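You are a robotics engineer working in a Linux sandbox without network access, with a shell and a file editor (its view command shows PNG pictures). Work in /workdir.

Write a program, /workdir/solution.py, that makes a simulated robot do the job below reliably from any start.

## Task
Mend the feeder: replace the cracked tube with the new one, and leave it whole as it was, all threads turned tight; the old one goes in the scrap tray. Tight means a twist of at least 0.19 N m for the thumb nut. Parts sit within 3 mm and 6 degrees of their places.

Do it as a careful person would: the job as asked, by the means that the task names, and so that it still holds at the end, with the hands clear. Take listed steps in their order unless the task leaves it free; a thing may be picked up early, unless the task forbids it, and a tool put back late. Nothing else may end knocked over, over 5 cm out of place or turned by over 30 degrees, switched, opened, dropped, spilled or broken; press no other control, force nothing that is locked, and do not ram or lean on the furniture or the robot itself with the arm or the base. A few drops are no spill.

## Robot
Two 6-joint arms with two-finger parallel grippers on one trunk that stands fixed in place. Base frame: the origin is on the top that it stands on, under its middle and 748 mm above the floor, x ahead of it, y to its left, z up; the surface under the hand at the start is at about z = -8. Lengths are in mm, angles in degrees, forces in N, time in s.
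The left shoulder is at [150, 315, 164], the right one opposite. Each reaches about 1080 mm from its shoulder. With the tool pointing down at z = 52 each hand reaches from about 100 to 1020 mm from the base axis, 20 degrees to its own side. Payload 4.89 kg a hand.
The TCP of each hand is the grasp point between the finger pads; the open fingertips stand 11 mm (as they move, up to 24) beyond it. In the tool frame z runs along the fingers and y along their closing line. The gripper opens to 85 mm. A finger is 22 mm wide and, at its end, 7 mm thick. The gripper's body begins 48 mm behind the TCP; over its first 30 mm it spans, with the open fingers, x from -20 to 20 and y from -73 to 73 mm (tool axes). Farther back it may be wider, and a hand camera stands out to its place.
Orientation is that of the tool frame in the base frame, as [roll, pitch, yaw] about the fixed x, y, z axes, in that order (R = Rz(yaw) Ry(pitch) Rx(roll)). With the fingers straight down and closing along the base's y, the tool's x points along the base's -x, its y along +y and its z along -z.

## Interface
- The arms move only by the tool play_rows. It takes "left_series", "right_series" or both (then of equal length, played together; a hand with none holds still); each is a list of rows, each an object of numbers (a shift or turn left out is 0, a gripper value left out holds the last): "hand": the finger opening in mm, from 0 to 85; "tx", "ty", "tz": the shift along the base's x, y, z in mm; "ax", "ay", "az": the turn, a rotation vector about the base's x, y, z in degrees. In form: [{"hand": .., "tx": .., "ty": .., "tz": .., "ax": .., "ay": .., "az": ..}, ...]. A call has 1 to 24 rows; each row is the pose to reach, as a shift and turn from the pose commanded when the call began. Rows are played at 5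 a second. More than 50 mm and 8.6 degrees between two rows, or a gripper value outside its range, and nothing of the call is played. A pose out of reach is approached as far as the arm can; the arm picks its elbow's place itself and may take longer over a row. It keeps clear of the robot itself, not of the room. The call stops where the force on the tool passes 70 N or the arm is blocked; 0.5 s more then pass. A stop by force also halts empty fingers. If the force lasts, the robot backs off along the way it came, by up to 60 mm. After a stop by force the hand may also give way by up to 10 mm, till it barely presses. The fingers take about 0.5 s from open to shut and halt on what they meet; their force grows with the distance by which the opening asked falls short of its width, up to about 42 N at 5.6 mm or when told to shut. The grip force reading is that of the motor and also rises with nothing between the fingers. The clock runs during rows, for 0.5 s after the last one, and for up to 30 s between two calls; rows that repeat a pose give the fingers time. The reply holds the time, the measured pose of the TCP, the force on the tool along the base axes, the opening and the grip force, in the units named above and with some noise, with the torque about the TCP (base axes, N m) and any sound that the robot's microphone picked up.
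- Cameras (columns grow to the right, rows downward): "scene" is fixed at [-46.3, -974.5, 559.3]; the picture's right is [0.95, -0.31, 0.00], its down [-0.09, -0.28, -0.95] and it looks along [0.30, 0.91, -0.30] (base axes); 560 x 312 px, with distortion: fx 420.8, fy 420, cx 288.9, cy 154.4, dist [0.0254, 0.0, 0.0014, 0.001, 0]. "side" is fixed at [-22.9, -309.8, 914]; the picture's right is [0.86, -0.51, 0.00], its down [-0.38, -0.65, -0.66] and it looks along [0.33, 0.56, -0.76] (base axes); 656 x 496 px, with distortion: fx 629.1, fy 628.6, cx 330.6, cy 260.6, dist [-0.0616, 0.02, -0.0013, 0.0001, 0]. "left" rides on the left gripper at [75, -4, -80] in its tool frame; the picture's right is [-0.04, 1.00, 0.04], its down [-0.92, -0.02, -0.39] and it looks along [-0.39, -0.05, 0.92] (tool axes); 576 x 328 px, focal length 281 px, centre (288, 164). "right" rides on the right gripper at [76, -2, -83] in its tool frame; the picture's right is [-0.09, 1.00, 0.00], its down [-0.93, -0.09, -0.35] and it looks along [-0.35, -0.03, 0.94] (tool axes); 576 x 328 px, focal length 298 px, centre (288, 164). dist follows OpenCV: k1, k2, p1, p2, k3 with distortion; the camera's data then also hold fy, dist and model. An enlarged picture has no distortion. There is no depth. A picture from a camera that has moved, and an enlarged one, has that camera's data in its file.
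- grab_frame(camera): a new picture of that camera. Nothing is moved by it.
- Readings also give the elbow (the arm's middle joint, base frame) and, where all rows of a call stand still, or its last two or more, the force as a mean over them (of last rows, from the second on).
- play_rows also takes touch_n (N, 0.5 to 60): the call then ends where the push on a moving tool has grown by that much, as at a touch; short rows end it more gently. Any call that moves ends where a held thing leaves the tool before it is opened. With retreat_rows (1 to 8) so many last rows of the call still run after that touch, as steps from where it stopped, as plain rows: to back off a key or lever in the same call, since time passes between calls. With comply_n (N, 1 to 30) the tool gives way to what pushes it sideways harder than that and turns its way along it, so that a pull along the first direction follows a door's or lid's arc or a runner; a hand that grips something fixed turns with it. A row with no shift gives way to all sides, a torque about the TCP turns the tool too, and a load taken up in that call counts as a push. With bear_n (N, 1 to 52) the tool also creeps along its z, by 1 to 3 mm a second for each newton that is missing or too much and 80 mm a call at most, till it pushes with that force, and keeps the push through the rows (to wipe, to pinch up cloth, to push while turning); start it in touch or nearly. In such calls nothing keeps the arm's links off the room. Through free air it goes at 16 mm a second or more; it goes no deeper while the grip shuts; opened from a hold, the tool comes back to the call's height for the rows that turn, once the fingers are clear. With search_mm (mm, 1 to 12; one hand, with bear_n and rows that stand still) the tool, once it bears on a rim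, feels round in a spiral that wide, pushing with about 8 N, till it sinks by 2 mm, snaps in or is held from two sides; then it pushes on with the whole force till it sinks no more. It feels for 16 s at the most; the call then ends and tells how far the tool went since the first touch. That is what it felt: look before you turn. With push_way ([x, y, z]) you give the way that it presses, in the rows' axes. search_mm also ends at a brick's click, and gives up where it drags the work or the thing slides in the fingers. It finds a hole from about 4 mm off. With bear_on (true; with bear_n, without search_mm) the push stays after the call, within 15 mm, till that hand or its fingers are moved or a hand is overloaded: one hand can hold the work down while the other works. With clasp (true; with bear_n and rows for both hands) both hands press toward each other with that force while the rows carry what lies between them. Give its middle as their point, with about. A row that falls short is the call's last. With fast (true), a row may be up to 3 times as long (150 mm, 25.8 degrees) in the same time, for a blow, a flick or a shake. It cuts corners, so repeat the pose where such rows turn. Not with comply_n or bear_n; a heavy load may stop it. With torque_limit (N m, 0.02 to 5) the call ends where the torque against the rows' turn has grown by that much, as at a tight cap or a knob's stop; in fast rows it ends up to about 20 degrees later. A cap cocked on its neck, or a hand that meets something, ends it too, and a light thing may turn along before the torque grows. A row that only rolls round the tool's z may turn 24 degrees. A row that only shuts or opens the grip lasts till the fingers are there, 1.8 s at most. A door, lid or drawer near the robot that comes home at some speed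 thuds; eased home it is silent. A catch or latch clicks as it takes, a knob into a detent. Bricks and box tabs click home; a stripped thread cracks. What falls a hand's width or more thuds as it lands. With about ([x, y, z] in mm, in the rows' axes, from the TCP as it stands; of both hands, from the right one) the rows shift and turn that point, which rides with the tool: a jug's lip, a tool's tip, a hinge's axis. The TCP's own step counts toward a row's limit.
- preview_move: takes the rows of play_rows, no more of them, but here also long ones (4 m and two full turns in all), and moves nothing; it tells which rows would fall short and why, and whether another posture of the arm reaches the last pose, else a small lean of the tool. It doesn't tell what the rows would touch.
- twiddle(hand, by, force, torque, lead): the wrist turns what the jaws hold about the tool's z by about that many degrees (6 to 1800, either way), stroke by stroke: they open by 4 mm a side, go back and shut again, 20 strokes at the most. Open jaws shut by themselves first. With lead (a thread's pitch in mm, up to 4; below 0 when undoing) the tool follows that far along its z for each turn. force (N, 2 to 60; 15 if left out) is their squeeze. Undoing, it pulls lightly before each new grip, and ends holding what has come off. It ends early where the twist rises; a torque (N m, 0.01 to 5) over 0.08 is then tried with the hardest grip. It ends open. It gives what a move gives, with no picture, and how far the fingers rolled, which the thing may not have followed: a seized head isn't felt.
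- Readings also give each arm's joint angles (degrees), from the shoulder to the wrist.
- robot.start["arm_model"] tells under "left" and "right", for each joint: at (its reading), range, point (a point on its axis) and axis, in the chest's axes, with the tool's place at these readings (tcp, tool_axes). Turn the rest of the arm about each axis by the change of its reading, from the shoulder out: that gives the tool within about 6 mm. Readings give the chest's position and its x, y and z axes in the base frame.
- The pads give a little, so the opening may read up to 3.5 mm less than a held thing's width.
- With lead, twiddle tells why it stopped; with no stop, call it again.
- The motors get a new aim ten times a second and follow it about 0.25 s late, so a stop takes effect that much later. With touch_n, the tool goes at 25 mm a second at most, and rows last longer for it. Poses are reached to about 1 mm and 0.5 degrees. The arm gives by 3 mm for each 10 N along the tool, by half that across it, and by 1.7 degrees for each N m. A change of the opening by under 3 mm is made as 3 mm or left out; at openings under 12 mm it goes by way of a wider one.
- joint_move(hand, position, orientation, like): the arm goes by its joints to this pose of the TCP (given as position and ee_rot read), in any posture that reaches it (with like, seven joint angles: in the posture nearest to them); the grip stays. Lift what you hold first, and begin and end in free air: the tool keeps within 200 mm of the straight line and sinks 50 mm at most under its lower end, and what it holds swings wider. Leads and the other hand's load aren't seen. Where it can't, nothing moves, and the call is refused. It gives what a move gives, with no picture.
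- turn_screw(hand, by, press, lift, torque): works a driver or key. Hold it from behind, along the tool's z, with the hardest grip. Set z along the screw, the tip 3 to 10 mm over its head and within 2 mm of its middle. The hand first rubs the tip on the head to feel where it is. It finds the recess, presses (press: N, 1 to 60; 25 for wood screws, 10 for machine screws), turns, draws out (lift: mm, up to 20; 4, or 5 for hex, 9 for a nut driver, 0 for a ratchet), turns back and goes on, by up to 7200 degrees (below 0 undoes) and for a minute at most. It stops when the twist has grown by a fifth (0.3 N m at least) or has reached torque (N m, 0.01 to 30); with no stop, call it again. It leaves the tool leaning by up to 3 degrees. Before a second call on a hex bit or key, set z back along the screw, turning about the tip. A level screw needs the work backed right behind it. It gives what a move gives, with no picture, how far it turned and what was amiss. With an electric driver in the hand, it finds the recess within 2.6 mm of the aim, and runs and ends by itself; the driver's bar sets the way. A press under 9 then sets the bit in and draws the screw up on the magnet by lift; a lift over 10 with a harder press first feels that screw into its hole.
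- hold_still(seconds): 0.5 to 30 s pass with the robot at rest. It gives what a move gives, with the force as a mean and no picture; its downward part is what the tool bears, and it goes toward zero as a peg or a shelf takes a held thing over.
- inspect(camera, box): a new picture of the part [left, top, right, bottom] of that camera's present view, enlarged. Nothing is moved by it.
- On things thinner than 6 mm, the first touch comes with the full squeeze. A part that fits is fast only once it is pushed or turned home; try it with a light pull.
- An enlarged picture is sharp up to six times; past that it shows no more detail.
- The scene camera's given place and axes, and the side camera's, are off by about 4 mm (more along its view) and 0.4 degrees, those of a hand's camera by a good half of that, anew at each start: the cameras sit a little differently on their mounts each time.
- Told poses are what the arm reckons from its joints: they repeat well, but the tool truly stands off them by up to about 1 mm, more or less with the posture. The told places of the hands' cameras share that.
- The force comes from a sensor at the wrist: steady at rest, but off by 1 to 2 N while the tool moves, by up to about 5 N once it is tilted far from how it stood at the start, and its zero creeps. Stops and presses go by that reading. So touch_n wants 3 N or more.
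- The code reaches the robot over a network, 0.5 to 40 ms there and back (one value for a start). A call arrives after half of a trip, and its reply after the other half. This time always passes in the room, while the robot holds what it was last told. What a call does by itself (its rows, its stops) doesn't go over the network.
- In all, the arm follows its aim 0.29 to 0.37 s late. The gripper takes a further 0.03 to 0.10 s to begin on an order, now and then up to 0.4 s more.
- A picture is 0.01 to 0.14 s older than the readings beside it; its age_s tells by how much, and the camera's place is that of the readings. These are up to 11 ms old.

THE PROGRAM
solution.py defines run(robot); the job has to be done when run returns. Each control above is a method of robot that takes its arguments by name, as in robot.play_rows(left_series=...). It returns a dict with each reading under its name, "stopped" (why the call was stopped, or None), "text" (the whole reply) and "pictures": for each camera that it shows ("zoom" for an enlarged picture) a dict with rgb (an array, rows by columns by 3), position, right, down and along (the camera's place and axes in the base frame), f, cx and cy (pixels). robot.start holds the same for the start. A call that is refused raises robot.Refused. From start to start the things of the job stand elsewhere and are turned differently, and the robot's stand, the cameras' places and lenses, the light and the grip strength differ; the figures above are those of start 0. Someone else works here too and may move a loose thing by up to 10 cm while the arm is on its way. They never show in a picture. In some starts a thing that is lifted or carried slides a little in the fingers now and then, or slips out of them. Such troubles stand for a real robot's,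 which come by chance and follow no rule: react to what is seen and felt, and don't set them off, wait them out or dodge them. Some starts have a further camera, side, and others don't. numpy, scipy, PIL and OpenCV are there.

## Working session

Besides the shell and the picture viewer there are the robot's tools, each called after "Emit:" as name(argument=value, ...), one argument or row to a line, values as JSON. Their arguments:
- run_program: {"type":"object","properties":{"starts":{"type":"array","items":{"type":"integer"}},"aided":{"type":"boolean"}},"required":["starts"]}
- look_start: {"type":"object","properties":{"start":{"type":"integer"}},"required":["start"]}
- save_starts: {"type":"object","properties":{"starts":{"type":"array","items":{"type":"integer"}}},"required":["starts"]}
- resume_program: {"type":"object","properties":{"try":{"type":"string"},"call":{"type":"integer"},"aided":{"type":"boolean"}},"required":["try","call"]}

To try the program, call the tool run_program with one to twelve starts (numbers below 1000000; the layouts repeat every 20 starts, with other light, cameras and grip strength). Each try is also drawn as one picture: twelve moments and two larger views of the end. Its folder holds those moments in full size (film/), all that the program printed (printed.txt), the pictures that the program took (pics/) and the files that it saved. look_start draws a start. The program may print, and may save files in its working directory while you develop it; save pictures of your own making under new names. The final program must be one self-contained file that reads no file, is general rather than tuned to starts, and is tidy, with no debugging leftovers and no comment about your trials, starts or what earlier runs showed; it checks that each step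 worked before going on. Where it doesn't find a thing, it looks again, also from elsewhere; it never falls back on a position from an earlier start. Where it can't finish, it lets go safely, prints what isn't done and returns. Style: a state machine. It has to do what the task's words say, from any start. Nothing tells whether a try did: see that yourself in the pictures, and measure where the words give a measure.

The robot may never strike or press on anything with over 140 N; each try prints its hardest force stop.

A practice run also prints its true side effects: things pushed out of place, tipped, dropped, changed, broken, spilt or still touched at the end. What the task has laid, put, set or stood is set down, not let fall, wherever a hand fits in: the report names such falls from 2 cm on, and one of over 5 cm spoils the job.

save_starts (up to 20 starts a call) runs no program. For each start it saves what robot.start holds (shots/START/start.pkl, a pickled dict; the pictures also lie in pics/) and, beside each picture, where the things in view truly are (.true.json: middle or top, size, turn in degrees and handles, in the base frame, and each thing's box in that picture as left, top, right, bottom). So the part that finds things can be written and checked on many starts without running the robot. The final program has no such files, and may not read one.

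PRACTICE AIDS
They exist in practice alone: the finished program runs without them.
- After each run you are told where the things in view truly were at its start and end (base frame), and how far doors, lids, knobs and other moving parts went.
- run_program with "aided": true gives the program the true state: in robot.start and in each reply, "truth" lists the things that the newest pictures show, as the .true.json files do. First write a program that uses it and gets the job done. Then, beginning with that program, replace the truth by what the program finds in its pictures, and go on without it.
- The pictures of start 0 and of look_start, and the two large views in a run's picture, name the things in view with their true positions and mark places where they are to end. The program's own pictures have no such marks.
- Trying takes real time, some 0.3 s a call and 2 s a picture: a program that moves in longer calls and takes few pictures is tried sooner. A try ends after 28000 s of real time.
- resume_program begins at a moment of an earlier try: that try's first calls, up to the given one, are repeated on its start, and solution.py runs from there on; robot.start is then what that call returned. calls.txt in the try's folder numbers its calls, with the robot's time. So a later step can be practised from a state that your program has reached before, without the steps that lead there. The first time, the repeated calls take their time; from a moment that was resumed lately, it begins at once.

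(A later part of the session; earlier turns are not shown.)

```bash
cd /workdir/dev && wc -l src/*.py && cat src/a_head.py src/b_shapes.py
```

```text
   84 src/a_head.py
  236 src/b_shapes.py
  298 src/c_vision.py
  224 src/e_arm.py
  193 src/f_plan.py
  159 src/g_scout.py
  544 src/h_job.py
 1738 total
"""Mend the bird feeder: take it apart, swap the cracked tube and build it up again.

Things are found by fitting their outlines to the edges in the hand cameras' pictures.
A tool pose is (x, y, z, yaw, tilt): the fingers close along a level line, yaw is the heading
of the hand and tilt is how far the fingers lean from straight down toward that heading.
Lengths are in mm, angles in degrees, forces in N and torques in N m.
"""
from collections import Counter
from dataclasses import dataclass, replace
from functools import cached_property, lru_cache
from itertools import product

import cv2
import numpy as np
from scipy.sparse.csgraph import dijkstra
from scipy.spatial.transform import Rotation

AXES = np.eye(3)
LEVEL, UP = AXES[:2], AXES[2]


class Trouble(Exception):
    """A step did not work out."""


# ------------------------------------------------------------------ geometry

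def unit(v):
    return v / np.maximum(np.linalg.norm(v, axis=-1, keepdims=True), 1e-9)


def wrap(angle, period=360.0):
    return (angle + period / 2) % period - period / 2


def heading(yaw):
    a = np.radians(yaw)
    return np.stack([np.cos(a), np.sin(a), np.zeros_like(a)], -1)


def bearing(v):
    return np.degrees(np.arctan2(v[..., 1], v[..., 0]))


def turn(vector):
    """The matrix of a rotation vector."""
    return cv2.Rodrigues(np.radians(np.asarray(vector, float)))[0]


def level_distance(a, b):
    return np.linalg.norm(np.asarray(a)[..., :2] - np.asarray(b)[..., :2], axis=-1)


def grid(*ranges):
    return np.stack(np.meshgrid(*ranges, indexing="ij"), -1).reshape(-1, len(ranges)).astype(float)


def span(half, step):
    n = int(half // step)
    return np.arange(-n, n + 1) * step


def tool_axes(pose):
    """The tool's x, y and z axes as columns, for one pose or an array of them."""
    ahead = heading(pose[..., 3])
    tilt = np.radians(pose[..., 4])[..., None]
    x = -ahead * np.cos(tilt) - UP * np.sin(tilt)
    z = ahead * np.sin(tilt) - UP * np.cos(tilt)
    return np.stack([x, heading(pose[..., 3] + 90), z], -1)


def raised(pose, height):
    return pose + [0, 0, height, 0, 0]


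def at_height(pose, z):
    return raised(pose, z - pose[2])


def fingertip(gap):
    """How far the fingertips stand beyond the TCP at this opening."""
    return np.sqrt(57.15 ** 2 - (gap / 2 - 5.5) ** 2) - 32.9


# -------------------------------------------------------------------- shapes

@dataclass(frozen=True)
class Shape:
    """A thing at scale 1, measured along its axis from its foot."""
    radius: float       # the room that it takes
    height: float
    walls: tuple = ()   # cone frusta (lower radius, lower z, upper radius, upper z)
    panes: tuple = ()   # the same, but clear
    rims: tuple = ()    # circular edges (radius, z)
    bars: tuple = ()    # level rods along its x (from, to, radius, z)
    lines: tuple = ()   # straight edges (from, to)
    hoops: tuple = ()   # further bulk to keep off (inner radius, outer radius, lower z, upper z)
    tint: str = ""
    clarity: float = 1.0  # how distinct its edges are in pictures
    period: int = 0     # the turn after which it looks the same; 0 if it is round
    leans: tuple = (0,)  # the leans of its axis at which it can come to rest
    reversible: bool = False  # whether it is the same upside down
    eye: float = 0.0    # height of the middle of an eye on its top
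    seat: float = 0.0   # height of its foot over the table in the whole feeder
    width: float = 0.0  # diameter where it is gripped
    grip: float = 0.0   # height of the fingers' lowest point in that grip
    tilt: float = 0.0   # lean of the tool that keeps the palm off the rod


def tube_shape(height, seat, grip, clear):
    side = ((23, 0, 23, height),)
    return Shape(23.6, height, walls=() if clear else side, panes=side if clear else (),
                 rims=((23, 0), (23, height)), clarity=0.8 if clear else 1.0, leans=(0, 90), reversible=True,
                 seat=seat, width=46.6, grip=grip, tilt=45)


def loop(*corners):
    return tuple(zip(corners, corners[1:] + corners[:1]))


def square(half, z):
    return loop((half, half, z), (-half, half, z), (-half, -half, z), (half, -half, z))


def knob(x, radius, z):
    return loop(*((x, radius * y, z + radius * up) for y, up, _ in heading(np.arange(0, 360, 36.0))))


SHAPES = {
    "dish": Shape(72.5, 170.5, walls=((71, 0, 71, 5), (25.5, 5, 25.5, 16), (2.9, 21, 2.9, 169.3)),
                  rims=((72, 20.7), (68.1, 20.7), (25.5, 16)), hoops=((68, 72.5, 0, 21),), tint="green"),
    "cracked tube": tube_shape(56.2, seat=16.3, grip=25, clear=False),
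    "new tube": tube_shape(56.2, seat=16.3, grip=25, clear=True),
    "collar": Shape(60, 20.4, walls=((19.9, 0, 19.9, 5.5), (25.8, 5.5, 25.8, 14.9), (19.9, 14.9, 19.9, 20.4)),
                    rims=((19.7, 0.3), (25.8, 5.5), (25.8, 14.9), (16.4, 20.4)),
                    bars=((27, 58, 2.7, 10.1), (-58, -27, 2.7, 10.1)),
                    lines=knob(59.3, 4, 10.1) + knob(-59.3, 4, 10.1),
                    tint="green", period=180, leans=(0, 90), reversible=True,
                    seat=66.6, width=51.6, grip=3, tilt=45),
    "short tube": tube_shape(39.2, seat=81.5, grip=12, clear=True),
    "ring": Shape(26, 13, walls=((19.9, 0, 19.9, 5.6), (25.9, 5.6, 25.9, 13)),
                  rims=((25.9, 5.6), (25.9, 13), (16.4, 13), (7, 13), (19.7, 0), (16.4, 0), (7, 0)),
                  leans=(0, 90, 180), seat=115.2, width=51.6, grip=3.5),
    "roof": Shape(52, 38.9, walls=((52, 0, 52, 2.1), (52, 2.1, 11.9, 21.5), (11.9, 21.5, 11.9, 38.4)),
                  rims=((52, 0.2), (52, 2.1), (11.9, 21.5), (11.8, 38.3), (3.3, 38.8)),
                  tint="green", leans=(0, 137), seat=120.8, width=23.8, grip=24),
    "nut": Shape(12, 28, walls=((12, 0, 12, 14),), rims=((11.95, 0), (11.95, 14)),
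                 hoops=((0, 8, 14, 28),), leans=(0, 90), eye=21, seat=159.7, width=24, grip=3.5),
    "tray": Shape(80, 27, lines=square(61, 27) + square(57, 27),
                  hoops=((0, 66, 0, 4), (50, 66, 0, 32)), tint="dark", clarity=0.85, period=90),
    "leaflet": Shape(210, 262, tint="pale",
                     lines=loop((0, 207, 2), (0, -207, 2), (147, -207, 262), (147, 207, 262))),
}
FOUND_ORDER = ("dish", "cracked tube", "collar", "short tube", "ring", "roof", "nut")
MENDED_ORDER = ("dish", "new tube", "collar", "short tube", "ring", "roof", "nut")


@lru_cache(maxsize=None)
def piled(names):
    """The shape of these parts of the feeder, each at its seat."""
    parts = [SHAPES[name] for name in names]
    heights = {"walls": (0, 1, 0, 1), "panes": (0, 1, 0, 1), "rims": (0, 1),
               "bars": (0, 0, 0, 1), "hoops": (0, 0, 1, 1)}
    fields = {field: tuple(tuple(np.add(item, np.multiply(where, part.seat)))
                           for part in parts for item in getattr(part, field))
              for field, where in heights.items()}
    return Shape(SHAPES["dish"].radius, max((part.seat + part.height for part in parts), default=0),
                 tint="green", **fields)


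@dataclass(frozen=True, eq=False)
class Body:
    """A thing with its foot's place, its axes (as columns) and its scale."""
    name: str
    at: np.ndarray
    axes: np.ndarray
    scale: float
    parts: tuple = ()   # what the feeder consists of at present

    @property
    def shape(self):
        return piled(self.parts) if self.name == "feeder" else SHAPES[self.name]

    @property
    def yaw(self):
        return bearing(self.axes[:, 0])

    @property
    def middle(self):
        return self.point(self.shape.height / 2)

    @property
    def lean(self):
        return np.degrees(np.arccos(np.clip(self.axes[2, 2], -1, 1)))

    @property
    def bottom(self):
        """The height of its lowest point."""
        return min(self.point(z)[2] - r * self.scale * np.sin(np.radians(self.lean)) for r, z in self.shape.rims)

    def point(self, z):
        return self.at + self.axes[:, 2] * z * self.scale

    def place(self, local):
        return self.at + self.scale * local @ self.axes.T

    def local(self, points):
        return (points - self.at) @ self.axes / self.scale

    def seat_of(self, name):
        """A part as it stands at its seat in this feeder."""
        return Body(name, self.point(SHAPES[name].seat), self.axes, self.scale)

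    def moved(self, shift=(0, 0, 0), rotation=(0, 0, 0)):
        """The body shifted, and turned about its middle."""
        spin = turn(rotation)
        return replace(self, at=self.middle + spin @ (self.at - self.middle) + shift,
                       axes=spin @ self.axes)

    def squared(self):
        """The same body, counted the right way up if it is reversible, and plumb if it nearly is."""
        body = self.moved(rotation=180 * self.axes[:, 0]) if self.shape.reversible and self.lean > 90 else self
        if 7 < body.lean < 173:
            return body
        return body.moved(rotation=np.degrees(np.cross(body.axes[:, 2], UP * np.sign(body.axes[2, 2]))))

    def seen_from(self, origin, axes):
        """The body in the frame that has this origin and these axes."""
        return replace(self, at=(self.at - origin) @ axes, axes=axes.T @ self.axes)

    def riding_on(self, origin, axes):
        return replace(self, at=origin + axes @ self.at, axes=axes @ self.axes)

    def hull(self, margin=0.0):
        """Points round it, with a margin."""
        ring = (self.shape.radius + margin) * heading(np.arange(0, 360, 30.0))
        return self.place(np.r_[ring - margin / 2 * UP, ring + (self.shape.height + margin / 2) * UP])

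    def balls(self):
        """Small balls (x, y, z, radius) over its outermost edges."""
        local = [(r - 3) * heading(np.arange(0, 360, 30.0)) + np.clip(z, 3, self.shape.height - 3) * UP
                 for wall in self.shape.walls + self.shape.panes for r, z in (wall[:2], wall[2:])]
        local += [np.linspace((x0, 0, z), (x1, 0, z), 4) for x0, x1, _, z in self.shape.bars]
        points = self.place(np.concatenate(local))
        return np.c_[points, np.full(len(points), 4.0)]

    def distance(self, points):
        x, y, z = np.moveaxis(self.local(points), -1, 0)
        if self.name == "leaflet":
            beyond = np.array([0.49 * z - 0.87 * x, np.abs(y) - 210, z - self.shape.height])
            return self.scale * np.linalg.norm(np.maximum(beyond, 0), axis=0) - 8
        r = np.maximum(np.abs(x), np.abs(y)) if self.name == "tray" else np.hypot(x, y)
        hoops = [(0, max(r0, r1), z0, z1) for r0, z0, r1, z1 in self.shape.walls + self.shape.panes]
        hoops += self.shape.hoops
        gaps = [np.hypot(r - np.clip(r, r0, r1), z - np.clip(z, z0, z1)) for r0, r1, z0, z1 in hoops]
        gaps += [np.hypot(x - np.clip(x, x0, x1), np.hypot(y, z - z0)) - r0 - 1.5
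                 for x0, x1, r0, z0 in self.shape.bars]
        return self.scale * np.min(gaps, 0)

    def outline(self, eye, step):
        """Points and tangents, in its own frame, of the edges that it shows to an eye."""
        eye = self.local(eye)
        pieces = [line(np.array(a), np.array(b), step) for a, b in self.shape.lines]
        for r, z in self.shape.rims:
            angles = np.linspace(0, 360, int(np.clip(2 * np.pi * r / step, 10, 96)), endpoint=False)
            pieces.append((r * heading(angles) + z * UP, heading(angles + 90)))
        for r0, z0, r1, z1 in self.shape.walls + self.shape.panes:
            cosine = (r0 + (r1 - r0) * (eye[2] - z0) / (z1 - z0)) / max(np.hypot(*eye[:2]), 1e-6)
            if abs(cosine) < 1 and z1 - z0 > 6:
                for side in (-1, 1):
                    out = heading(bearing(eye) + side * np.degrees(np.arccos(cosine)))
                    pieces.append(line(r0 * out + z0 * UP, r1 * out + z1 * UP, step))
        for x0, x1, r, z in self.shape.bars:
            out = r * unit(np.cross([1, 0, 0], eye - z * UP))
            pieces += [line(side * out + [x0, 0, z], side * out + [x1, 0, z], step) for side in (-1, 1)]
        return [np.concatenate(column) for column in zip(*pieces)]

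    def hides(self, points, eye):
        hidden = np.zeros(len(points), bool)
        start = self.local(points)
        ray = self.local(eye) - start
        for r0, z0, r1, z1 in self.shape.walls:
            hidden |= crosses_frustum(start, ray, r0 - 0.4, z0 + 0.2, r1 - 0.4, z1 - 0.2)
        for x0, x1, r, z in self.shape.bars:
            hidden |= crosses_frustum((start - z * UP)[:, ::-1], ray[:, ::-1], r - 0.4, x0, r - 0.4, x1)
        return hidden


def standing(name, place, yaw, scale, parts=()):
    return Body(name, np.array(place, float), turn([0, 0, yaw]), scale, parts)


def resting(name, table, scale, leans):
    """The ways in which a part can rest on the table, with its middle over the origin."""
    shape, ways = SHAPES[name], []
    for lean in leans:
        for yaw in np.arange(0, 360, 20) if lean % 180 else span(shape.period / 2, 10):
            part = standing(name, (0, 0, 0), 0, scale).moved(rotation=(lean, 0, 0)).moved(rotation=yaw * UP)
            ways.append(part.moved((table - part.bottom) * UP))
    return ways


def line(a, b, step):
    n = int(np.clip(np.linalg.norm(b - a) / step, 2, 40))
    return a + np.outer((np.arange(n) + 0.5) / n, b - a), np.tile(unit(b - a), (n, 1))


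def crosses_frustum(start, ray, r0, z0, r1, z1):
    """Which of the segments start .. start + ray pass through a frustum on the z axis."""
    rise = np.where(np.abs(ray[:, 2]) < 1e-6, 1e-6, ray[:, 2])
    first, last = np.clip(np.sort([(z0 - start[:, 2]) / rise, (z1 - start[:, 2]) / rise], 0), 0, 1)
    slope = (r1 - r0) / (z1 - z0)
    radius, growth = r0 + slope * (start[:, 2] - z0), slope * rise
    a = (ray[:, :2] ** 2).sum(1) - growth ** 2
    b = (ray[:, :2] * start[:, :2]).sum(1) - radius * growth
    c = (start[:, :2] ** 2).sum(1) - radius ** 2
    t = np.array([first, last, np.clip(-b / np.maximum(a, 1e-9), first, last)])
    return (last > first) & ((a * t * t + 2 * b * t + c).min(0) < 0)
```

```bash
cd /workdir/dev && cat src/c_vision.py
```

```text
# -------------------------------------------------------------------- vision

BALL = unit(grid(*[(-2, -1, 1, 2)] * 3))


class View:
    """A picture of a hand camera, with how the hand and the robot's links stood for it."""

    def __init__(self, picture, tcp, axes, gap, mount, links=()):
        self.picture, self.tcp, self.tool, self.gap, self.links = picture, tcp, axes, gap, links
        self.rgb = np.asarray(picture["rgb"], np.float32) / 255
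        self.focal = picture["f"]
        self.centre = np.array([picture["cx"], picture["cy"]]) - 0.5
        self.blurs = {}
        self.remount(mount)

    def remount(self, mount):
        """Correct the camera's told place by a shift and a turn in the tool frame."""
        told = np.array([self.picture[key] for key in ("right", "down", "along")], float)
        self.eye = np.asarray(self.picture["position"], float) + self.tool @ mount[:3]
        self.axes = turn(self.tool @ mount[3:]) @ told.T

    def project(self, points):
        p = (points - self.eye) @ self.axes
        return self.centre + self.focal * p[..., :2] / np.maximum(p[..., 2:], 1.0)

    def pixel_size(self, point):
        return max((point - self.eye) @ self.axes[:, 2], 50.0) / self.focal

    @cached_property
    def free(self):
        """1 where the picture shows the room, 0 where it shows the robot itself."""
        mask = np.ones(self.rgb.shape[:2], np.float32)
        tip, half = fingertip(self.gap), self.gap / 2
        boxes = (((-11.5, 11.5), (half, half + 10), (tip - 40, tip + 0.5)),
                 ((-14, 14), (half, half + 22), (tip - 60, tip - 24)),
                 ((-21, 21), (half, half + 42), (-75, tip - 44)),
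                 ((-21, 21), (0, half), (-75, -44)))
        solids = [self.tcp + grid(*box) * [1, side, 1] @ self.tool.T for box, side in product(boxes, (-1, 1))]
        solids += [ball[:3] + ball[3] * BALL for ball in self.links
                   if (ball[:3] - self.eye) @ self.axes[:, 2] > ball[3] + 30]
        for solid in solids:
            cv2.fillConvexPoly(mask, cv2.convexHull(np.round(self.project(solid)).astype(np.int32)), 0)
        return cv2.erode(mask, np.ones((5, 5), np.uint8), borderValue=0)

    @cached_property
    def tensor(self):
        """The colour gradient's structure tensor, in units of the picture's grain."""
        image = cv2.GaussianBlur(np.sqrt(self.rgb + 0.02), (0, 0), 0.8)
        gx, gy = cv2.Sobel(image, -1, 1, 0) / 8, cv2.Sobel(image, -1, 0, 1) / 8
        xx, yy, xy = (gx * gx).sum(2), (gy * gy).sum(2), (gx * gy).sum(2)
        grain = max(4 * np.median(xx + yy), 0.004 ** 2)
        return np.dstack([xx - yy, 2 * xy, xx + yy]) / np.float32(grain)

    @cached_property
    def edge_ways(self):
        """Each pixel's doubled edge direction, of length near 1 on a distinct edge."""
        return self.tensor[..., :2] / (self.tensor[..., 2:] + 1) * self.free[..., None]

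    @cached_property
    def tints(self):
        """How much each pixel looks like green plastic, the dark tray or pale paper."""
        smooth = cv2.GaussianBlur(self.rgb, (0, 0), 1.2) + 0.02
        red, green, blue = np.moveaxis(smooth, 2, 0)
        grey = np.clip((smooth.min(2) / smooth.max(2) - 0.5) / 0.15, 0, 1)
        light = smooth.max(2) / np.median(smooth.max(2))
        return {"green": np.clip((green / np.maximum(red, blue) - 1.05) / 0.12, 0, 1) * self.free,
                "dark": grey * np.clip((0.8 - light) / 0.2, 0, 1) * self.free,
                "pale": grey * np.clip((light - 0.7) / 0.2, 0, 1) * self.free}

    def blurred_ways(self, pixels):
        blur = round(float(np.clip(pixels, 1, 4)) * 2) / 2
        if blur not in self.blurs:
            self.blurs[blur] = cv2.GaussianBlur(self.edge_ways, (0, 0), blur)
        return self.blurs[blur]

    def facing(self, thing, others=()):
        """The part of a thing's outline that nothing hides: points in its frame, pixels, normals."""
        local, tangents = thing.outline(self.eye, 3 * self.pixel_size(thing.middle))
        points = thing.place(local)
        pixels = self.project(points)
        along = self.project(thing.place(local + 0.1 * tangents)) - pixels
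        shown = ~np.any([body.hides(points, self.eye) for body in (thing, *others)], 0)
        return local[shown], pixels[shown], unit(along[shown, ::-1] * [1, -1])

    def edges_of(self, thing, others=()):
        local, pixels, normals = self.facing(thing, others)
        shown = sample(self.free, pixels) > 0.9
        return local[shown], pixels[shown], normals[shown]

    def agreement(self, thing, others=()):
        """For each visible point of a thing's outline, how clearly an edge runs there."""
        _, pixels, normals = self.edges_of(thing, others)
        near = pixels[:, None] + normals[:, None] * span(1, 1)[:, None]
        return (sample(self.edge_ways, near) * doubled(normals)[:, None]).sum(2).max(1)

    def clutter(self, point, radius):
        """How full of edges the picture is round a point."""
        return np.linalg.norm(sample(self.edge_ways, self.project(point + radius * BALL)), axis=1).mean()

    def nearest_edges(self, pixels, normals, reach):
        """For outline pixels, the likeliest edge along each normal and its weight."""
        steps = span(reach + 0.5, 0.5)
        tensor = sample(self.tensor, pixels[:, None] + normals[:, None] * steps[:, None])
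        across = (tensor[..., :2] * doubled(normals)[:, None]).sum(2)
        strength = np.sqrt(np.maximum(2.5 * across - 1.5 * tensor[..., 2], 0))
        before, here, after = strength[:, :-2], strength[:, 1:-1], strength[:, 2:]
        merit = ((here >= before) & (here > after)) * here / (here + 2)
        best = (merit * np.exp(-0.7 * (steps[1:-1] / reach) ** 2)).argmax(1)
        pick = np.arange(len(pixels)), best
        bend = np.minimum(before[pick] + after[pick] - 2 * here[pick], -1e-6)
        offset = steps[1:-1][best] + np.clip(0.25 * (before[pick] - after[pick]) / bend, -0.25, 0.25)
        return pixels + normals * offset[:, None], merit[pick]


def doubled(normals):
    x, y = normals[..., 0], normals[..., 1]
    return np.stack([x * x - y * y, 2 * x * y], -1)


def sample(image, pixels):
    """The image's values at an array of pixels, and 0 outside of it."""
    flat = pixels.reshape(-1, 2).astype(np.float32)
    padded = np.zeros((len(flat) // 1024 + 1, 1024, 2), np.float32)
    padded.reshape(-1, 2)[:len(flat)] = flat
    values = cv2.remap(image, padded, None, cv2.INTER_LINEAR).reshape(-1, *image.shape[2:])
    return values[:len(flat)].reshape(pixels.shape[:-1] + image.shape[2:])


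def support(views, thing, others=()):
    """How well the views bear out a thing's outline, from 0 to 1."""
    agreement = np.concatenate([view.agreement(thing, others) for view in views])
    return float(agreement.sum() / max(len(agreement), 30)) / thing.shape.clarity


def sweep(views, thing, shifts, slack):
    """How well a thing matches the views at each of many shifts, give or take slack mm."""
    total, shown = np.zeros((2, len(shifts)))
    for view in views:
        local, _, normals = view.facing(thing)
        stride = len(local) // 80 + 1
        pixels = view.project(thing.place(local[::stride]) + shifts[:, None])
        found = sample(view.blurred_ways(slack / view.pixel_size(thing.middle)), pixels)
        total += np.einsum("mnk,nk->m", found, doubled(normals[::stride])) / pixels.shape[1]
        shown += sample(view.free, pixels).mean(1)
        if thing.shape.tint:
            middle = pixels.mean(1, keepdims=True)
            within, around = (sample(view.tints[thing.shape.tint], middle + size * (pixels - middle)).mean(1)
                              for size in (0.85, 1.25))
            total += 0.5 * (within - around)
    return total / np.sqrt(shown + 0.1)


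def fit(views, model, start, spread, others=(), reaches=(4, 2.5, 1.5), prior=None):
    """Fit model(x), a list of things, to the views' edges; x is expected near the prior."""
    x, spread = np.array(start, float), np.array(spread, float)
    prior = x.copy() if prior is None else np.array(prior, float)
    for reach in reaches:
        things, matches = model(x), []
        for view, (index, thing) in product(views, enumerate(things)):
            local, pixels, normals = view.edges_of(thing, [*others, *things[:index], *things[index + 1:]])
            matches.append((view, index, local, normals, *view.nearest_edges(pixels, normals, reach)))
        merit = np.concatenate([match[-1] for match in matches])

        def misses(values):
            placed = model(values)
            return np.concatenate([((view.project(placed[index].place(local)) - found) * normals).sum(1)
                                   for view, index, local, normals, found, _ in matches])

        miss = misses(x)
        slopes = np.stack([(misses(x + nudge) - miss) * 100 for nudge in np.diag(spread / 100)], 1)
        step = np.zeros(len(x))
        for _ in range(5):
            weight = merit / (1 + ((miss + slopes @ step) / (0.35 * reach)) ** 2) ** 2
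            step = -np.linalg.solve(slopes.T * weight @ slopes + np.eye(len(x)),
                                    slopes.T @ (weight * miss) + (x - prior) / spread)
        x = x + step * spread
    return x


def refine(views, thing, shifts, turns=(), growth=0.0, others=(), reaches=(4, 2.5, 1.5)):
    """A thing fitted to the views, free by about these shifts, turns and growth."""
    freedoms = [np.r_[shift, 0, 0, 0, 0] for shift in shifts] + [np.r_[0, 0, 0, spin, 0] for spin in turns]
    freedoms = np.array(freedoms + [[0, 0, 0, 0, 0, 0, growth]])

    def model(amounts):
        x = amounts @ freedoms
        return [replace(thing.moved(x[:3], x[3:6]), scale=thing.scale + x[6])]

    return model(fit(views, model, np.zeros(len(freedoms)), np.ones(len(freedoms)), others, reaches))[0]


def level_shifts(half, step):
    return grid(span(half, step), span(half, step), [0])


def best_match(views, guesses, shifts, slack):
    """The score and the placing of the guess that, shifted, matches the views best."""
    scores = np.array([sweep(views, guess, shifts, slack) for guess in guesses])
    which, where = np.unravel_index(scores.argmax(), scores.shape)
    return scores.max(), guesses[which].moved(shifts[where])


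def ranked(views, guesses, shifts, slack):
    """Each guess at its best shift, the best matching first."""
    matches = (best_match(views, [guess], shifts, slack) for guess in guesses)
    return [guess for _, guess in sorted(matches, key=lambda match: -match[0])]


def sight(view, thing, others=(), reach=12.0):
    """Where a view shows a thing, near where it is thought to be, with the support for that."""
    step = max(1.5, 2 * view.pixel_size(thing.middle))
    guesses = [thing.moved(rotation=spin * thing.axes[:, 2]) for spin in span(thing.shape.period / 2, 3)]
    _, thing = best_match([view], guesses, level_shifts(reach, step), step / 2)
    if 1 < thing.lean < 179:
        thing = refine([view], thing, np.diag([3, 3, 0.2]), np.diag([2, 2, 8]), 0, others, (12, 8, 6, 4, 2.5, 1.5))
    else:
        thing = refine([view], thing, 3 * LEVEL, [3 * UP] * bool(thing.shape.period), 0, others)
    return support([view], thing, others), thing


def likeliest(views, guesses, shifts, others):
    """Of the ways in which a fallen part may lie, the one that explains the most edges, with its support."""
    results, tried = [], Counter()
    for part in ranked(views, guesses, shifts, 1.5):
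        tried[round(part.lean)] += 1
        if tried[round(part.lean)] <= 4:
            part = refine(views, part, 3 * AXES, 8 * AXES, 0, others, (10, 7, 5, 4, 2.5)).squared()
            agreement = np.concatenate([view.agreement(refine([view], part, LEVEL, others=others), others)
                                        for view in views]) / part.shape.clarity
            evidence = (agreement - 0.5).sum()
            if part.shape.eye:
                evidence += sum(40 * view.clutter(part.point(part.shape.eye), 6) for view in views)
            results.append((evidence, agreement.sum() / max(len(agreement), 60), part))
    return max(results, key=lambda result: result[0])[1:]


def sight_on_rod(view, feeder, name):
    """The same for a part that is at its seat on the feeder, or caught a little above it."""
    part = feeder.seat_of(name)
    guesses = [part.moved(rotation=spin * UP) for spin in span(part.shape.period / 2, 3)]
    _, part = best_match([view], guesses, grid(span(2, 1), span(2, 1), range(10)), 1)
    part = refine([view], part, 2 * AXES, 2 * (AXES if part.shape.period else LEVEL), others=[feeder])
    return support([view], part, [feeder]), part


def search(views, guesses, area, step, allowed):
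    """The likeliest placings in an area (x0, x1, y0, y1) of guesses that are over the origin."""
    tile, matches, found = 14.0 * step, [], []
    for centre in grid(*(np.arange(low, high, tile) + tile / 2 for low, high in (area[:2], area[2:])), [0]):
        shifts = level_shifts(tile / 2, step)
        shifts = shifts[allowed(centre + shifts)]
        if len(shifts):
            matches.append(best_match(views, [guess.moved(centre) for guess in guesses], shifts, step / 2))
    for _, thing in sorted(matches, key=lambda match: -match[0]):
        if all(level_distance(thing.middle, other.middle) > 25 for other in found):
            found.append(thing)
    return found


def register(views, cameras, feeder, reaches):
    """Fit the feeder along with the cameras' mounts; cameras tells whose each view is."""
    count = max(cameras) + 1

    def model(x):
        for view, camera in zip(views, cameras):
            view.remount(x[4:].reshape(count, 6)[camera])
        return [replace(feeder, at=x[:3], scale=x[3])]

    x = fit(views, model, [*feeder.at, feeder.scale] + [0] * 6 * count,
            [10, 10, 6, 0.1] + [2, 2, 3, 0.3, 0.3, 0.3] * count, reaches=reaches)
    return model(x)[0], x[4:].reshape(count, 6)


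def coverage(view, part):
    """Like support, but an edge on which two stretches of the outline fall counts only once."""
    local, pixels, normals = view.edges_of(part)
    apart = pixels - pixels[:, None]
    twins = ((np.linalg.norm(local - local[:, None], axis=2) > 8) & (np.linalg.norm(apart, axis=2) < 6)
             & (np.abs((apart * normals[:, None]).sum(2)) < 4))
    return (view.agreement(part) / (1 + twins.any(1))).sum() / max(len(local), 30)


def in_fingers(view, part):
    """How a held part sits: as it was, unless it has clearly slid or swung between the pads."""
    across = view.tool[:, 1]
    plane = np.array([across, unit(np.cross(across, part.middle - view.eye))])
    sizes = [replace(part, scale=part.scale * (1 + growth)) for growth in span(0.025, 0.012)]
    _, sized = best_match([view], sizes, grid(span(1, 0.5), span(2, 0.5)) @ plane, 0.5)
    sized = refine([view], sized, plane, growth=0.01)
    kept = replace(sized, scale=part.scale)
    swings = [kept.moved(rotation=angle * across) for angle in span(21, 3)]
    guesses = ranked([view], swings, grid(span(5, 1), span(15, 1)) @ [np.cross(across, UP), UP], 1)
    slid = max((refine([view], guess, 2 * AXES, [3 * across], reaches=(6, 4, 2.5, 1.5)) for guess in guesses[:3]),
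               key=lambda fitted: coverage(view, fitted))
    return slid if coverage(view, slid) > coverage(view, sized) + 0.11 else kept
```

```bash
cd /workdir/dev && cat src/e_arm.py src/f_plan.py
```

```text
# ---------------------------------------------------------------------- arms

UPPER_ARM, FOREARM, WRIST, HAND = 425.0, 392.0, 100.0, 242.0
SHOULDER_OFFSET, FOREARM_OFFSET, WRIST_OFFSET = 138.0, 7.0, 134.0
ROLL_STEP, ROLL_LIMIT, ELBOW_LIMITS = 23.5, 168.0, (20.0, 160.0)
STIFFNESS = np.array([5.5, 5.5, 2.7])  # of the upright tool, in N for each mm
GRIP, HARD_GRIP = 42.0, 70.0  # a grip that is harder than need be can chatter
MAST = np.array([(0, 0, 25, 68), (0, 0, 90, 62), (-70, 0, 105, 42), (40, 0, 100, 38)]
                + [(-0.3 * rise, 0, 120 + rise, 36) for rise in range(0, 900, 45)], float)


def chain(a, b, radius, count):
    """Balls (x, y, z, radius) along the links from a to b."""
    centres = a[:, None] + (b - a)[:, None] * np.linspace(0, 1, count)[:, None]
    return np.concatenate([centres, np.full(centres.shape[:2] + (1,), float(radius))], -1)


def carried(balls, poses):
    """Balls given in the tool frame, at each of the poses."""
    centres = poses[:, None, :3] + np.einsum("nij,kj->nki", tool_axes(poses), balls[:, :3])
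    return np.concatenate([centres, np.broadcast_to(balls[:, 3:], centres.shape[:2] + (1,))], -1)


def ball_gap(a, b):
    """The least gap between two sets of balls, for each pose."""
    between = np.linalg.norm(a[:, :, None, :3] - b[:, None, :, :3], axis=-1)
    return (between - a[:, :, None, 3] - b[:, None, :, 3]).min((1, 2))


def gripper_balls(gap):
    tip, half = fingertip(gap), gap / 2
    finger = [(x, half + 4, tip - back, 6.5) for x in (-6, 6) for back in (5, 16)]
    finger += [(0, half + 9, tip - 32, 14), (0, half + 16, tip - 52, 20), (0, half / 2 + 34, -62, 22)]
    body = [(0, 0, -72, 26), (0, 0, -105, 42), (-45, 0, -105, 28), (52, 0, -112, 16), (82, 0, -96, 26)]
    return np.array(finger + [(x, -y, z, r) for x, y, z, r in finger] + body, float)


class Arm:
    """One arm: where its links are at a tool pose, its readings, and its plain moves."""

    def __init__(self, robot, side):
        self.robot, self.side = robot, side
        self.base = np.add(robot.start["arm_model"][side]["point"][0], robot.start["chest position"])
        self.inward = -np.sign(self.base[1])
        self.mount = np.zeros(6)
        self.calibrated = False
        self.least_gap = None    # while a part is held: the opening below which it is gone
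        self.squeeze_rate = 7.0  # grip force for each mm that the opening asked falls short
        self.tare = np.zeros(4)
        self.read(robot.start)
        self.aim, self.aim_axes = self.tcp, self.axes
        picture = robot.start["pictures"][side]
        self.camera = {key: np.asarray(picture[key]) @ self.axes for key in ("right", "down", "along")}
        self.camera_place = (picture["position"] - self.tcp) @ self.axes
        self.lens = picture
        self.pitch = np.degrees(np.arctan2(-self.camera["along"][0], self.camera["along"][2]))
        self.lookout = np.array([310, -230 * self.inward, 670, 0, 10 - self.pitch])
        self.park = np.array([60, -200 * self.inward, 680, 40 * self.inward, 0])

    def stands_at(self, pose):
        return np.abs(self.pose - pose).max() < 4

    @property
    def load(self):
        """The force on the tool since it was zeroed."""
        return (self.wrench - self.tare)[:3]

    @property
    def twist(self):
        """The same for the torque about the upright."""
        return (self.wrench - self.tare)[3]

    def posture(self, poses):
        """The links as balls (near the base, middle, wrist), the roll, and the joints' slack."""
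        axes = tool_axes(poses)
        tool_x, tool_z = axes[..., 0], axes[..., 2]
        wrist = poses[:, :3] - HAND * tool_z
        reach = level_distance(wrist, self.base)
        pan = bearing(wrist - self.base) - self.inward * np.degrees(
            np.arcsin(np.minimum(WRIST_OFFSET / reach, 1)))
        ahead, aside = heading(pan), heading(pan + 90 * self.inward)
        hinge = unit(np.cross(tool_z, aside)) * self.inward
        knuckle = wrist - WRIST * hinge
        end = knuckle - WRIST_OFFSET * aside
        length = np.linalg.norm(end - self.base, axis=1)
        bend = np.arccos(np.clip((length ** 2 - UPPER_ARM ** 2 - FOREARM ** 2) / (2 * UPPER_ARM * FOREARM), -1, 1))
        lean = (np.arctan2(((end - self.base) * ahead).sum(1), end[:, 2] - self.base[2])
                - np.arctan2(FOREARM * np.sin(bend), UPPER_ARM + FOREARM * np.cos(bend)))[:, None]
        base = np.tile(self.base, (len(poses), 1))
        elbow = base + UPPER_ARM * (ahead * np.sin(lean) + UP * np.cos(lean))
        roll = np.degrees(np.arctan2((np.cross(tool_x, hinge) * tool_z).sum(1), -(tool_x * hinge).sum(1)))
        slack = np.min([ROLL_LIMIT - np.abs(roll), np.degrees(bend) - ELBOW_LIMITS[0],
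                        ELBOW_LIMITS[1] - np.degrees(bend), reach - 1.3 * WRIST_OFFSET], 0)
        near = [chain(base - 130 * UP, base, 70, 3), chain(base, base + 160 * aside, 62, 4),
                chain(base + SHOULDER_OFFSET * aside, elbow + SHOULDER_OFFSET * aside, 54, 10)]
        middle = [chain(elbow + 150 * aside, elbow + FOREARM_OFFSET * aside, 60, 3),
                  chain(elbow + FOREARM_OFFSET * aside, end + FOREARM_OFFSET * aside, 44, 9)]
        far = [chain(end - 15 * aside, knuckle, 46, 4), chain(knuckle - 22 * hinge, wrist, 46, 4),
               chain(wrist - 22 * tool_z, wrist + 110 * tool_z, 44, 4)]
        return [np.concatenate(links, 1) for links in (near, middle, far)], pan, roll, slack

    def balls(self, pose):
        links = self.posture(pose[None])[0] + [carried(gripper_balls(85), pose[None])]
        return np.concatenate(links, 1)[0]

    def unwound(self, poses):
        """The same poses, with the yaws that the wrist reaches without passing its stop."""
        _, pan, roll, _ = self.posture(poses)
        poses = poses.copy()
        poses[:, 3] = pan - roll + wrap(poses[:, 3] - pan + roll)
        return poses

    def roll_left(self, pose, way):
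        """How far the upright tool can still turn from a pose, to the left (+1) or right (-1)."""
        return ROLL_LIMIT - 4 + way * self.posture(pose[None])[2][0]

    def read(self, reply):
        own = {key[len(self.side) + 1:]: value for key, value in reply.items() if key.startswith(self.side)}
        self.tcp = np.array(own["position"], float)
        self.axes = Rotation.from_euler("xyz", own["ee_rot"], degrees=True).as_matrix()
        self.gap, self.squeeze = own["finger_gap"], own["finger_force"]
        self.wrench = np.r_[own["contact_force"], own["moment"][2]]
        yaw = bearing(self.axes[:, 1]) - 90
        tilt = np.degrees(np.arctan2(self.axes[:, 2] @ heading(yaw), -self.axes[2, 2]))
        self.pose = self.unwound(np.array([[*self.tcp, yaw, tilt]]))[0]

    def play(self, poses, gap=None, **options):
        """Play poses as rows, or with None stand still. Returns why the call stopped, if it did."""
        rows = []
        for pose in poses:
            values = np.zeros(6)
            if pose is not None:
                spin = Rotation.from_matrix(tool_axes(pose) @ self.aim_axes.T).as_rotvec(degrees=True)
                values = np.r_[pose[:3] - self.aim, spin]
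            rows.append(values)
        return self.play_shifts(rows, gap, **options)

    def play_shifts(self, shifts, gap=None, **options):
        shifts = np.array(shifts, float)
        rows = [dict(zip(("tx", "ty", "tz", "ax", "ay", "az"), map(float, shift))) for shift in shifts]
        if gap is not None:
            rows[0]["hand"] = float(np.clip(gap, 0, 85))
        reply = self.robot.play_rows(**{self.side + "_series": rows}, **options)
        self.read(reply)
        self.aim, self.aim_axes = self.aim + shifts[-1][:3], turn(shifts[-1][3:]) @ self.aim_axes
        trust = 1.0 if reply["stopped"] or np.linalg.norm(self.tcp - self.aim) > 2 else 0.15
        lag = Rotation.from_matrix(self.axes @ self.aim_axes.T).as_rotvec(degrees=True)
        self.aim, self.aim_axes = self.aim + trust * (self.tcp - self.aim), turn(trust * lag) @ self.aim_axes
        if self.least_gap is not None and self.gap < self.least_gap:
            self.least_gap = None
            raise Trouble("the part slipped out of the fingers")
        return reply["stopped"]

    def move(self, goal, step=40.0, gap=None, **options):
        """Go straight to a pose. Returns whether a touch that was asked for ended the move."""
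        poses = between(self.pose, goal, step, 7.5)[1:]
        for first in range(0, len(poses), 20):
            stopped = self.play(poses[first:first + 20], gap, **options)
            if stopped and "touch_n" not in options:
                raise Trouble(f"the {self.side} arm was held up: {stopped}")
            if stopped:
                return True
        if np.linalg.norm(self.tcp - goal[:3]) > 10:
            raise Trouble(f"the {self.side} arm fell short of its goal")
        return False

    def feel(self, goal, step=5.0, force=6.0):
        return self.move(goal, step, touch_n=force)

    def set_gap(self, gap):
        self.least_gap = None
        self.play([None, None], gap)

    def zero(self):
        self.tare = self.wrench

    def grip(self, width, force):
        """Shut the fingers with about this force, and tell whether they hold something of this width."""
        self.zero()
        asked = width - np.clip(force / self.squeeze_rate, 5, 14)
        self.set_gap(asked)
        if not max(asked + 1.5, width - 5) < self.gap < width + 3:
            return False
        self.squeeze_rate = max(self.squeeze, 1) / (self.gap - asked)
        self.least_gap = max(asked + 1.2, width - 6)
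        return True

    def nudge(self, shift):
        self.play_shifts([[*shift, 0, 0, 0]] * 2)

    def bear(self, force=None):
        """Give way to what pushes the tool sideways and, if a force is given, press down with it."""
        for _ in range(4):
            excess = self.load - (self.load[2] if force is None else force) * UP
            if np.abs(excess).max() > 2.2:
                self.nudge(excess / STIFFNESS)

    def roll(self, angle, pivot, lead=0.0, **options):
        """Turn about the upright through a pivot, rising by lead for each turn."""
        radius = (self.tcp - pivot) * [1, 1, 0]
        angles = np.linspace(0, angle, int(abs(angle) / ROLL_STEP) + 2)[1:]
        return self.play_shifts([np.r_[turn(a * UP) @ radius - radius + lead * a / 360 * UP, a * UP]
                                 for a in angles], **options)

    def picture(self, points=None):
        """A new picture, enlarged round the points if any are given."""
        if points is not None:
            told = {key: self.axes @ axis for key, axis in self.camera.items()}
            told["position"] = self.tcp + self.axes @ self.camera_place
            whole = View({**self.lens, **told}, self.tcp, self.axes, self.gap, self.mount)
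            size = np.array(whole.rgb.shape[1::-1])
            pixels = np.clip(whole.project(points), 0, size)
            half = size / 2 * max(*np.ptp(pixels, axis=0) / size, 1 / 6)
            middle = np.clip((pixels.min(0) + pixels.max(0)) / 2, half, size - half)
            box = [int(round(value)) for value in (*(middle - half), *(middle + half))]
            return self.robot.inspect(camera=self.side, box=box)["pictures"]["zoom"]
        return self.robot.grab_frame(camera=self.side)["pictures"][self.side]


def between(a, b, step, turn_step):
    count = max(np.linalg.norm((b - a)[:3]) / step, np.linalg.norm((b - a)[3:]) / turn_step, 1)
    return np.linspace(a, b, int(np.ceil(count)) + 1)


# ------------------------------------------------------------------ planning

MARGINS = (12.0, 4.0, 0.0)  # the room that a plan should leave, and what will do failing that
STAND_OFF = 70.0
YAWS = np.arange(0, 360, 10.0)
TILT_LIMITS = (-60.0, 48.0)  # beyond these the hand or its camera would meet the table


def backed_off(poses, rise=STAND_OFF):
    """Poses drawn back along the fingers until they have risen by so much."""
    along = tool_axes(poses)[..., 2]
    poses = poses.copy()
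    poses[..., :3] -= along * rise / np.maximum(-along[..., 2:], 0.7)
    return poses


def poses_holding(points, place, yaws, tilts):
    """Tool poses that bring points of the tool frame to a place."""
    poses = np.zeros((len(yaws), 5))
    poses[:, 3], poses[:, 4] = yaws, tilts
    poses[:, :3] = place - (tool_axes(poses) @ np.asarray(points, float)[..., None])[..., 0]
    return poses


def upright_tilts(part, grips):
    """For grips on a part, the tilts at which it would be upright."""
    axis = part.axes[:, 2] @ tool_axes(grips)
    return np.degrees(np.arctan2(-axis[:, 0], -axis[:, 2]))


def standing_poses(part, grips, place, spin=0.0):
    """For grips on a part, the poses that stand it at a place, turned by spin and as upright as can be."""
    feet = np.einsum("ni,nij->nj", part.at - grips[:, :3], tool_axes(grips))
    tilts = upright_tilts(part, grips)
    poses = poses_holding(feet, place, grips[:, 3] + spin, np.clip(tilts, *TILT_LIMITS))
    poses[:, 2] += grip_width(part) / 2 * np.abs(np.sin(np.radians(tilts - poses[:, 4])))
    return poses


def grip_width(part):
    return part.shape.width * part.scale


def opening(part):
    return min(grip_width(part) + 22, 85)


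def grip_poses(part):
    """Tool poses that grip a part across its axis, with the fingertips off what it rests on."""
    tip, shape = fingertip(grip_width(part)), part.shape
    if part.lean > 1:
        sides = YAWS[::3] if part.lean > 179 else bearing(part.axes[:, 2]) + np.array([0, 180])
        yaws, tilts = grid(sides, span(45, 15)).T
        poses = poses_holding((0, 0, tip - 11), part.point(max(shape.grip, 15)), yaws, tilts)
    else:
        yaws = part.yaw + grid((0, 180), span(50, 10)).sum(1) if shape.bars else YAWS
        poses = poses_holding((11 * np.sign(shape.tilt), 0, tip), part.point(shape.grip), yaws, shape.tilt)
    tilts = np.radians(poses[:, 4])
    poses[:, 2] = np.maximum(poses[:, 2], part.bottom + 2 + tip * np.cos(tilts) + 11 * np.abs(np.sin(tilts)))
    return poses


@dataclass
class Transfer:
    """How a part is to be moved: by which grip, where to and at what yaw of the tool."""
    grip: np.ndarray
    place: np.ndarray
    yaw: float


class Room:
    """What is known to stand on the table, and the room that it leaves to the arms."""

    def __init__(self, arms):
        self.arms = arms
        self.things = {}
        self.table = 0.0
        self.depth = 400.0  # beyond this x, other things may stand beside the leaflet
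        self.failed_grips, self.failed_spots = [], []

    def others(self, *names):
        return [thing for name, thing in self.things.items() if name not in names]

    def gaps(self, balls, skip=()):
        """The gap between each ball and the nearest thing, the table or the wall."""
        centres, radii = balls[..., :3], balls[..., 3]
        behind, beside, _ = np.moveaxis(self.things["leaflet"].local(centres), -1, 0)
        gaps = [thing.distance(centres) for thing in self.others(*skip)]
        gaps.append(np.where(radii > 15, centres[..., 2] - self.table + 4, np.inf))
        gaps.append(np.max([self.depth - centres[..., 0], 240 - np.abs(beside), centres[..., 2] - 200], 0))
        return np.min(gaps + [180 - behind], 0) - radii

    def clearance(self, arm, poses, gap, held=None, skip=()):
        """The free room round an arm at each pose; at a thing in skip, the fingers need less."""
        (near, middle, far), _, _, slack = arm.posture(poses)
        balls = np.concatenate([gripper_balls(gap)] + ([held.balls()] if held else []))
        closeness = np.where(np.linalg.norm(balls[:, ::2], axis=1) < 80, 2.5, 1.0) if skip else 1.0
        hand, links = carried(balls, poses), np.concatenate([near[:, 3:], middle, far], 1)
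        other = next(other for other in self.arms if other is not arm)
        fixed = np.concatenate([MAST, other.balls(other.park)])[None]
        return np.min([(self.gaps(hand, skip) * closeness).min(1), self.gaps(links, skip).min(1) - 8,
                       3 * slack + 8, ball_gap(np.concatenate([links, hand], 1), fixed) - 12,
                       ball_gap(np.concatenate([far[:, 4:], hand], 1), near) - 12], 0)

    def room_to_handle(self, arm, part, poses, margin):
        """The least room on the ways to and from grips on a part, which is lifted over the rod."""
        top = self.things["feeder"].point(SHAPES["dish"].height)[2] + 60
        lift = np.maximum(top - poses[:, 2:3], STAND_OFF) * [0, 0, 1, 0, 0]
        room = np.full(len(poses), 25.0)
        for stage in (poses, backed_off(poses), poses + lift, backed_off(poses, STAND_OFF / 2), poses + lift / 2):
            left = room >= margin
            if left.any():
                room[left] = np.minimum(room[left], self.clearance(arm, stage[left], opening(part), skip=[part.name]))
        return np.where(room >= margin, room, -np.inf)

    def transfer(self, arm, part, grips, goals, margin):
        """The best way to bring a part to one of the goals (cost, place, spin), or None."""
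        grips = arm.unwound(grips)
        grip_costs = 0.05 * np.abs(grips[:, 3] - arm.pose[3]) - self.room_to_handle(arm, part, grips, margin)
        tilts = upright_tilts(part, grips)
        grip_costs += np.abs(tilts - np.clip(tilts, *TILT_LIMITS))
        for failed in self.failed_grips:
            grip_costs += 60 * (np.abs(grips - failed).max(1) < 25)
        grips, grip_costs = grips[np.isfinite(grip_costs)], grip_costs[np.isfinite(grip_costs)]
        options = []
        for cost, place, spin in goals if len(grips) else ():
            ends = arm.unwound(standing_poses(part, grips, place, spin))
            costs = cost + grip_costs + 0.2 * np.abs(ends - grips)[:, 3] - self.room_to_handle(arm, part, ends, margin)
            best = costs.argmin()
            if np.isfinite(costs[best]):
                options.append((costs[best], Transfer(grips[best], place, ends[best, 3])))
            if len(options) == 16:
                break
        return min(options, key=lambda option: option[0], default=(0, None))[1]

    def route(self, arm, goal, gap, held=None):
        """The corners of the quickest free way to a goal, through a net of poses to pass by."""
        ends = np.array([arm.pose, goal])
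        top = ends[:, 2].max()
        over = [at_height(end, z) for end, z in product(ends, (top, top + 40, top + 100, 340, 460))]
        scattered = np.random.default_rng(0).uniform((150, -350, 130, -180, 0), (450, 350, 560, 180, 45), (60, 5))
        at_ends = self.clearance(arm, ends, gap, held) - 1
        for needed, growth in ((15, 0.15), (min(4, *at_ends), 0)):

            def free(poses):
                away = np.linalg.norm(poses[:, None] - ends, axis=2)
                return self.clearance(arm, poses, gap, held) >= np.minimum((at_ends + growth * away).min(1), needed)

            net = np.r_[over, arm.unwound(scattered)]
            net = np.r_[ends, net[free(net)]]
            steps = net[:, None] - net
            times = 0.5 + np.linalg.norm(steps[..., :3], axis=2) / 200 + np.linalg.norm(steps[..., 3:], axis=2) / 60
            checked = set()
            while len(checked) < 250:
                way, before = [1], dijkstra(times, indices=0, return_predecessors=True)[1]
                while way[0] > 0:
                    way.insert(0, before[way[0]])
                if way[0] < 0:
                    break
                leg = next((leg for leg in zip(way, way[1:]) if leg not in checked), None)
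                if not leg:
                    return net[way[1:]]
                checked.add(leg)
                if not free(between(*net[list(leg)], 15, 5)).all():
                    times[leg] = np.inf
        raise Trouble(f"no free way was found for the {arm.side} arm")

    def ground(self, spot):
        """The height of what a thing at a spot lies on: the dish, the tray or the table."""
        below = spot * [1, 1, 0] + (self.table + 2) * UP
        return self.table + 4.5 * any(self.things[name].distance(below) <= 0 for name in ("feeder", "tray"))

    def bareness(self, spots, skip, height=4.0):
        """How far each spot is from the nearest thing or the robot's feet, at a height over the table."""
        spots = spots * [1, 1, 0] + (self.table + height) * UP
        return np.min([thing.distance(spots) for thing in self.others(*skip)]
                      + [np.abs(spots - arm.base)[:, :2].max(1) - 105 for arm in self.arms]
                      + [level_distance(spots, MAST[0]) - MAST[0, 3]], 0)

    def free_spots(self, part):
        """Places on the bare table where a part can be put by, with their costs, the best first."""
        feet = [self.things["leaflet"].place(np.array([0, y, 0])) for y in (-200, 200)]
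        feet += [arm.base for arm in self.arms] + [thing.at for thing in self.others(part.name)]
        table = cv2.convexHull(np.float32(feet)[:, :2].copy())
        spots = grid(np.arange(110, self.depth, 25), span(400, 25), [self.table])
        spots = spots[[cv2.pointPolygonTest(table, tuple(spot[:2]), True) > 30 for spot in spots]]
        room = self.bareness(spots, [part.name]) - part.shape.radius * part.scale
        costs = 0.2 * level_distance(spots, self.things["feeder"].at) - np.minimum(room, 30)
        for failed in self.failed_spots:
            costs += 100 * (level_distance(spots, failed) < 70)
        return [(costs[index], spots[index]) for index in np.argsort(costs) if room[index] > 12]
```

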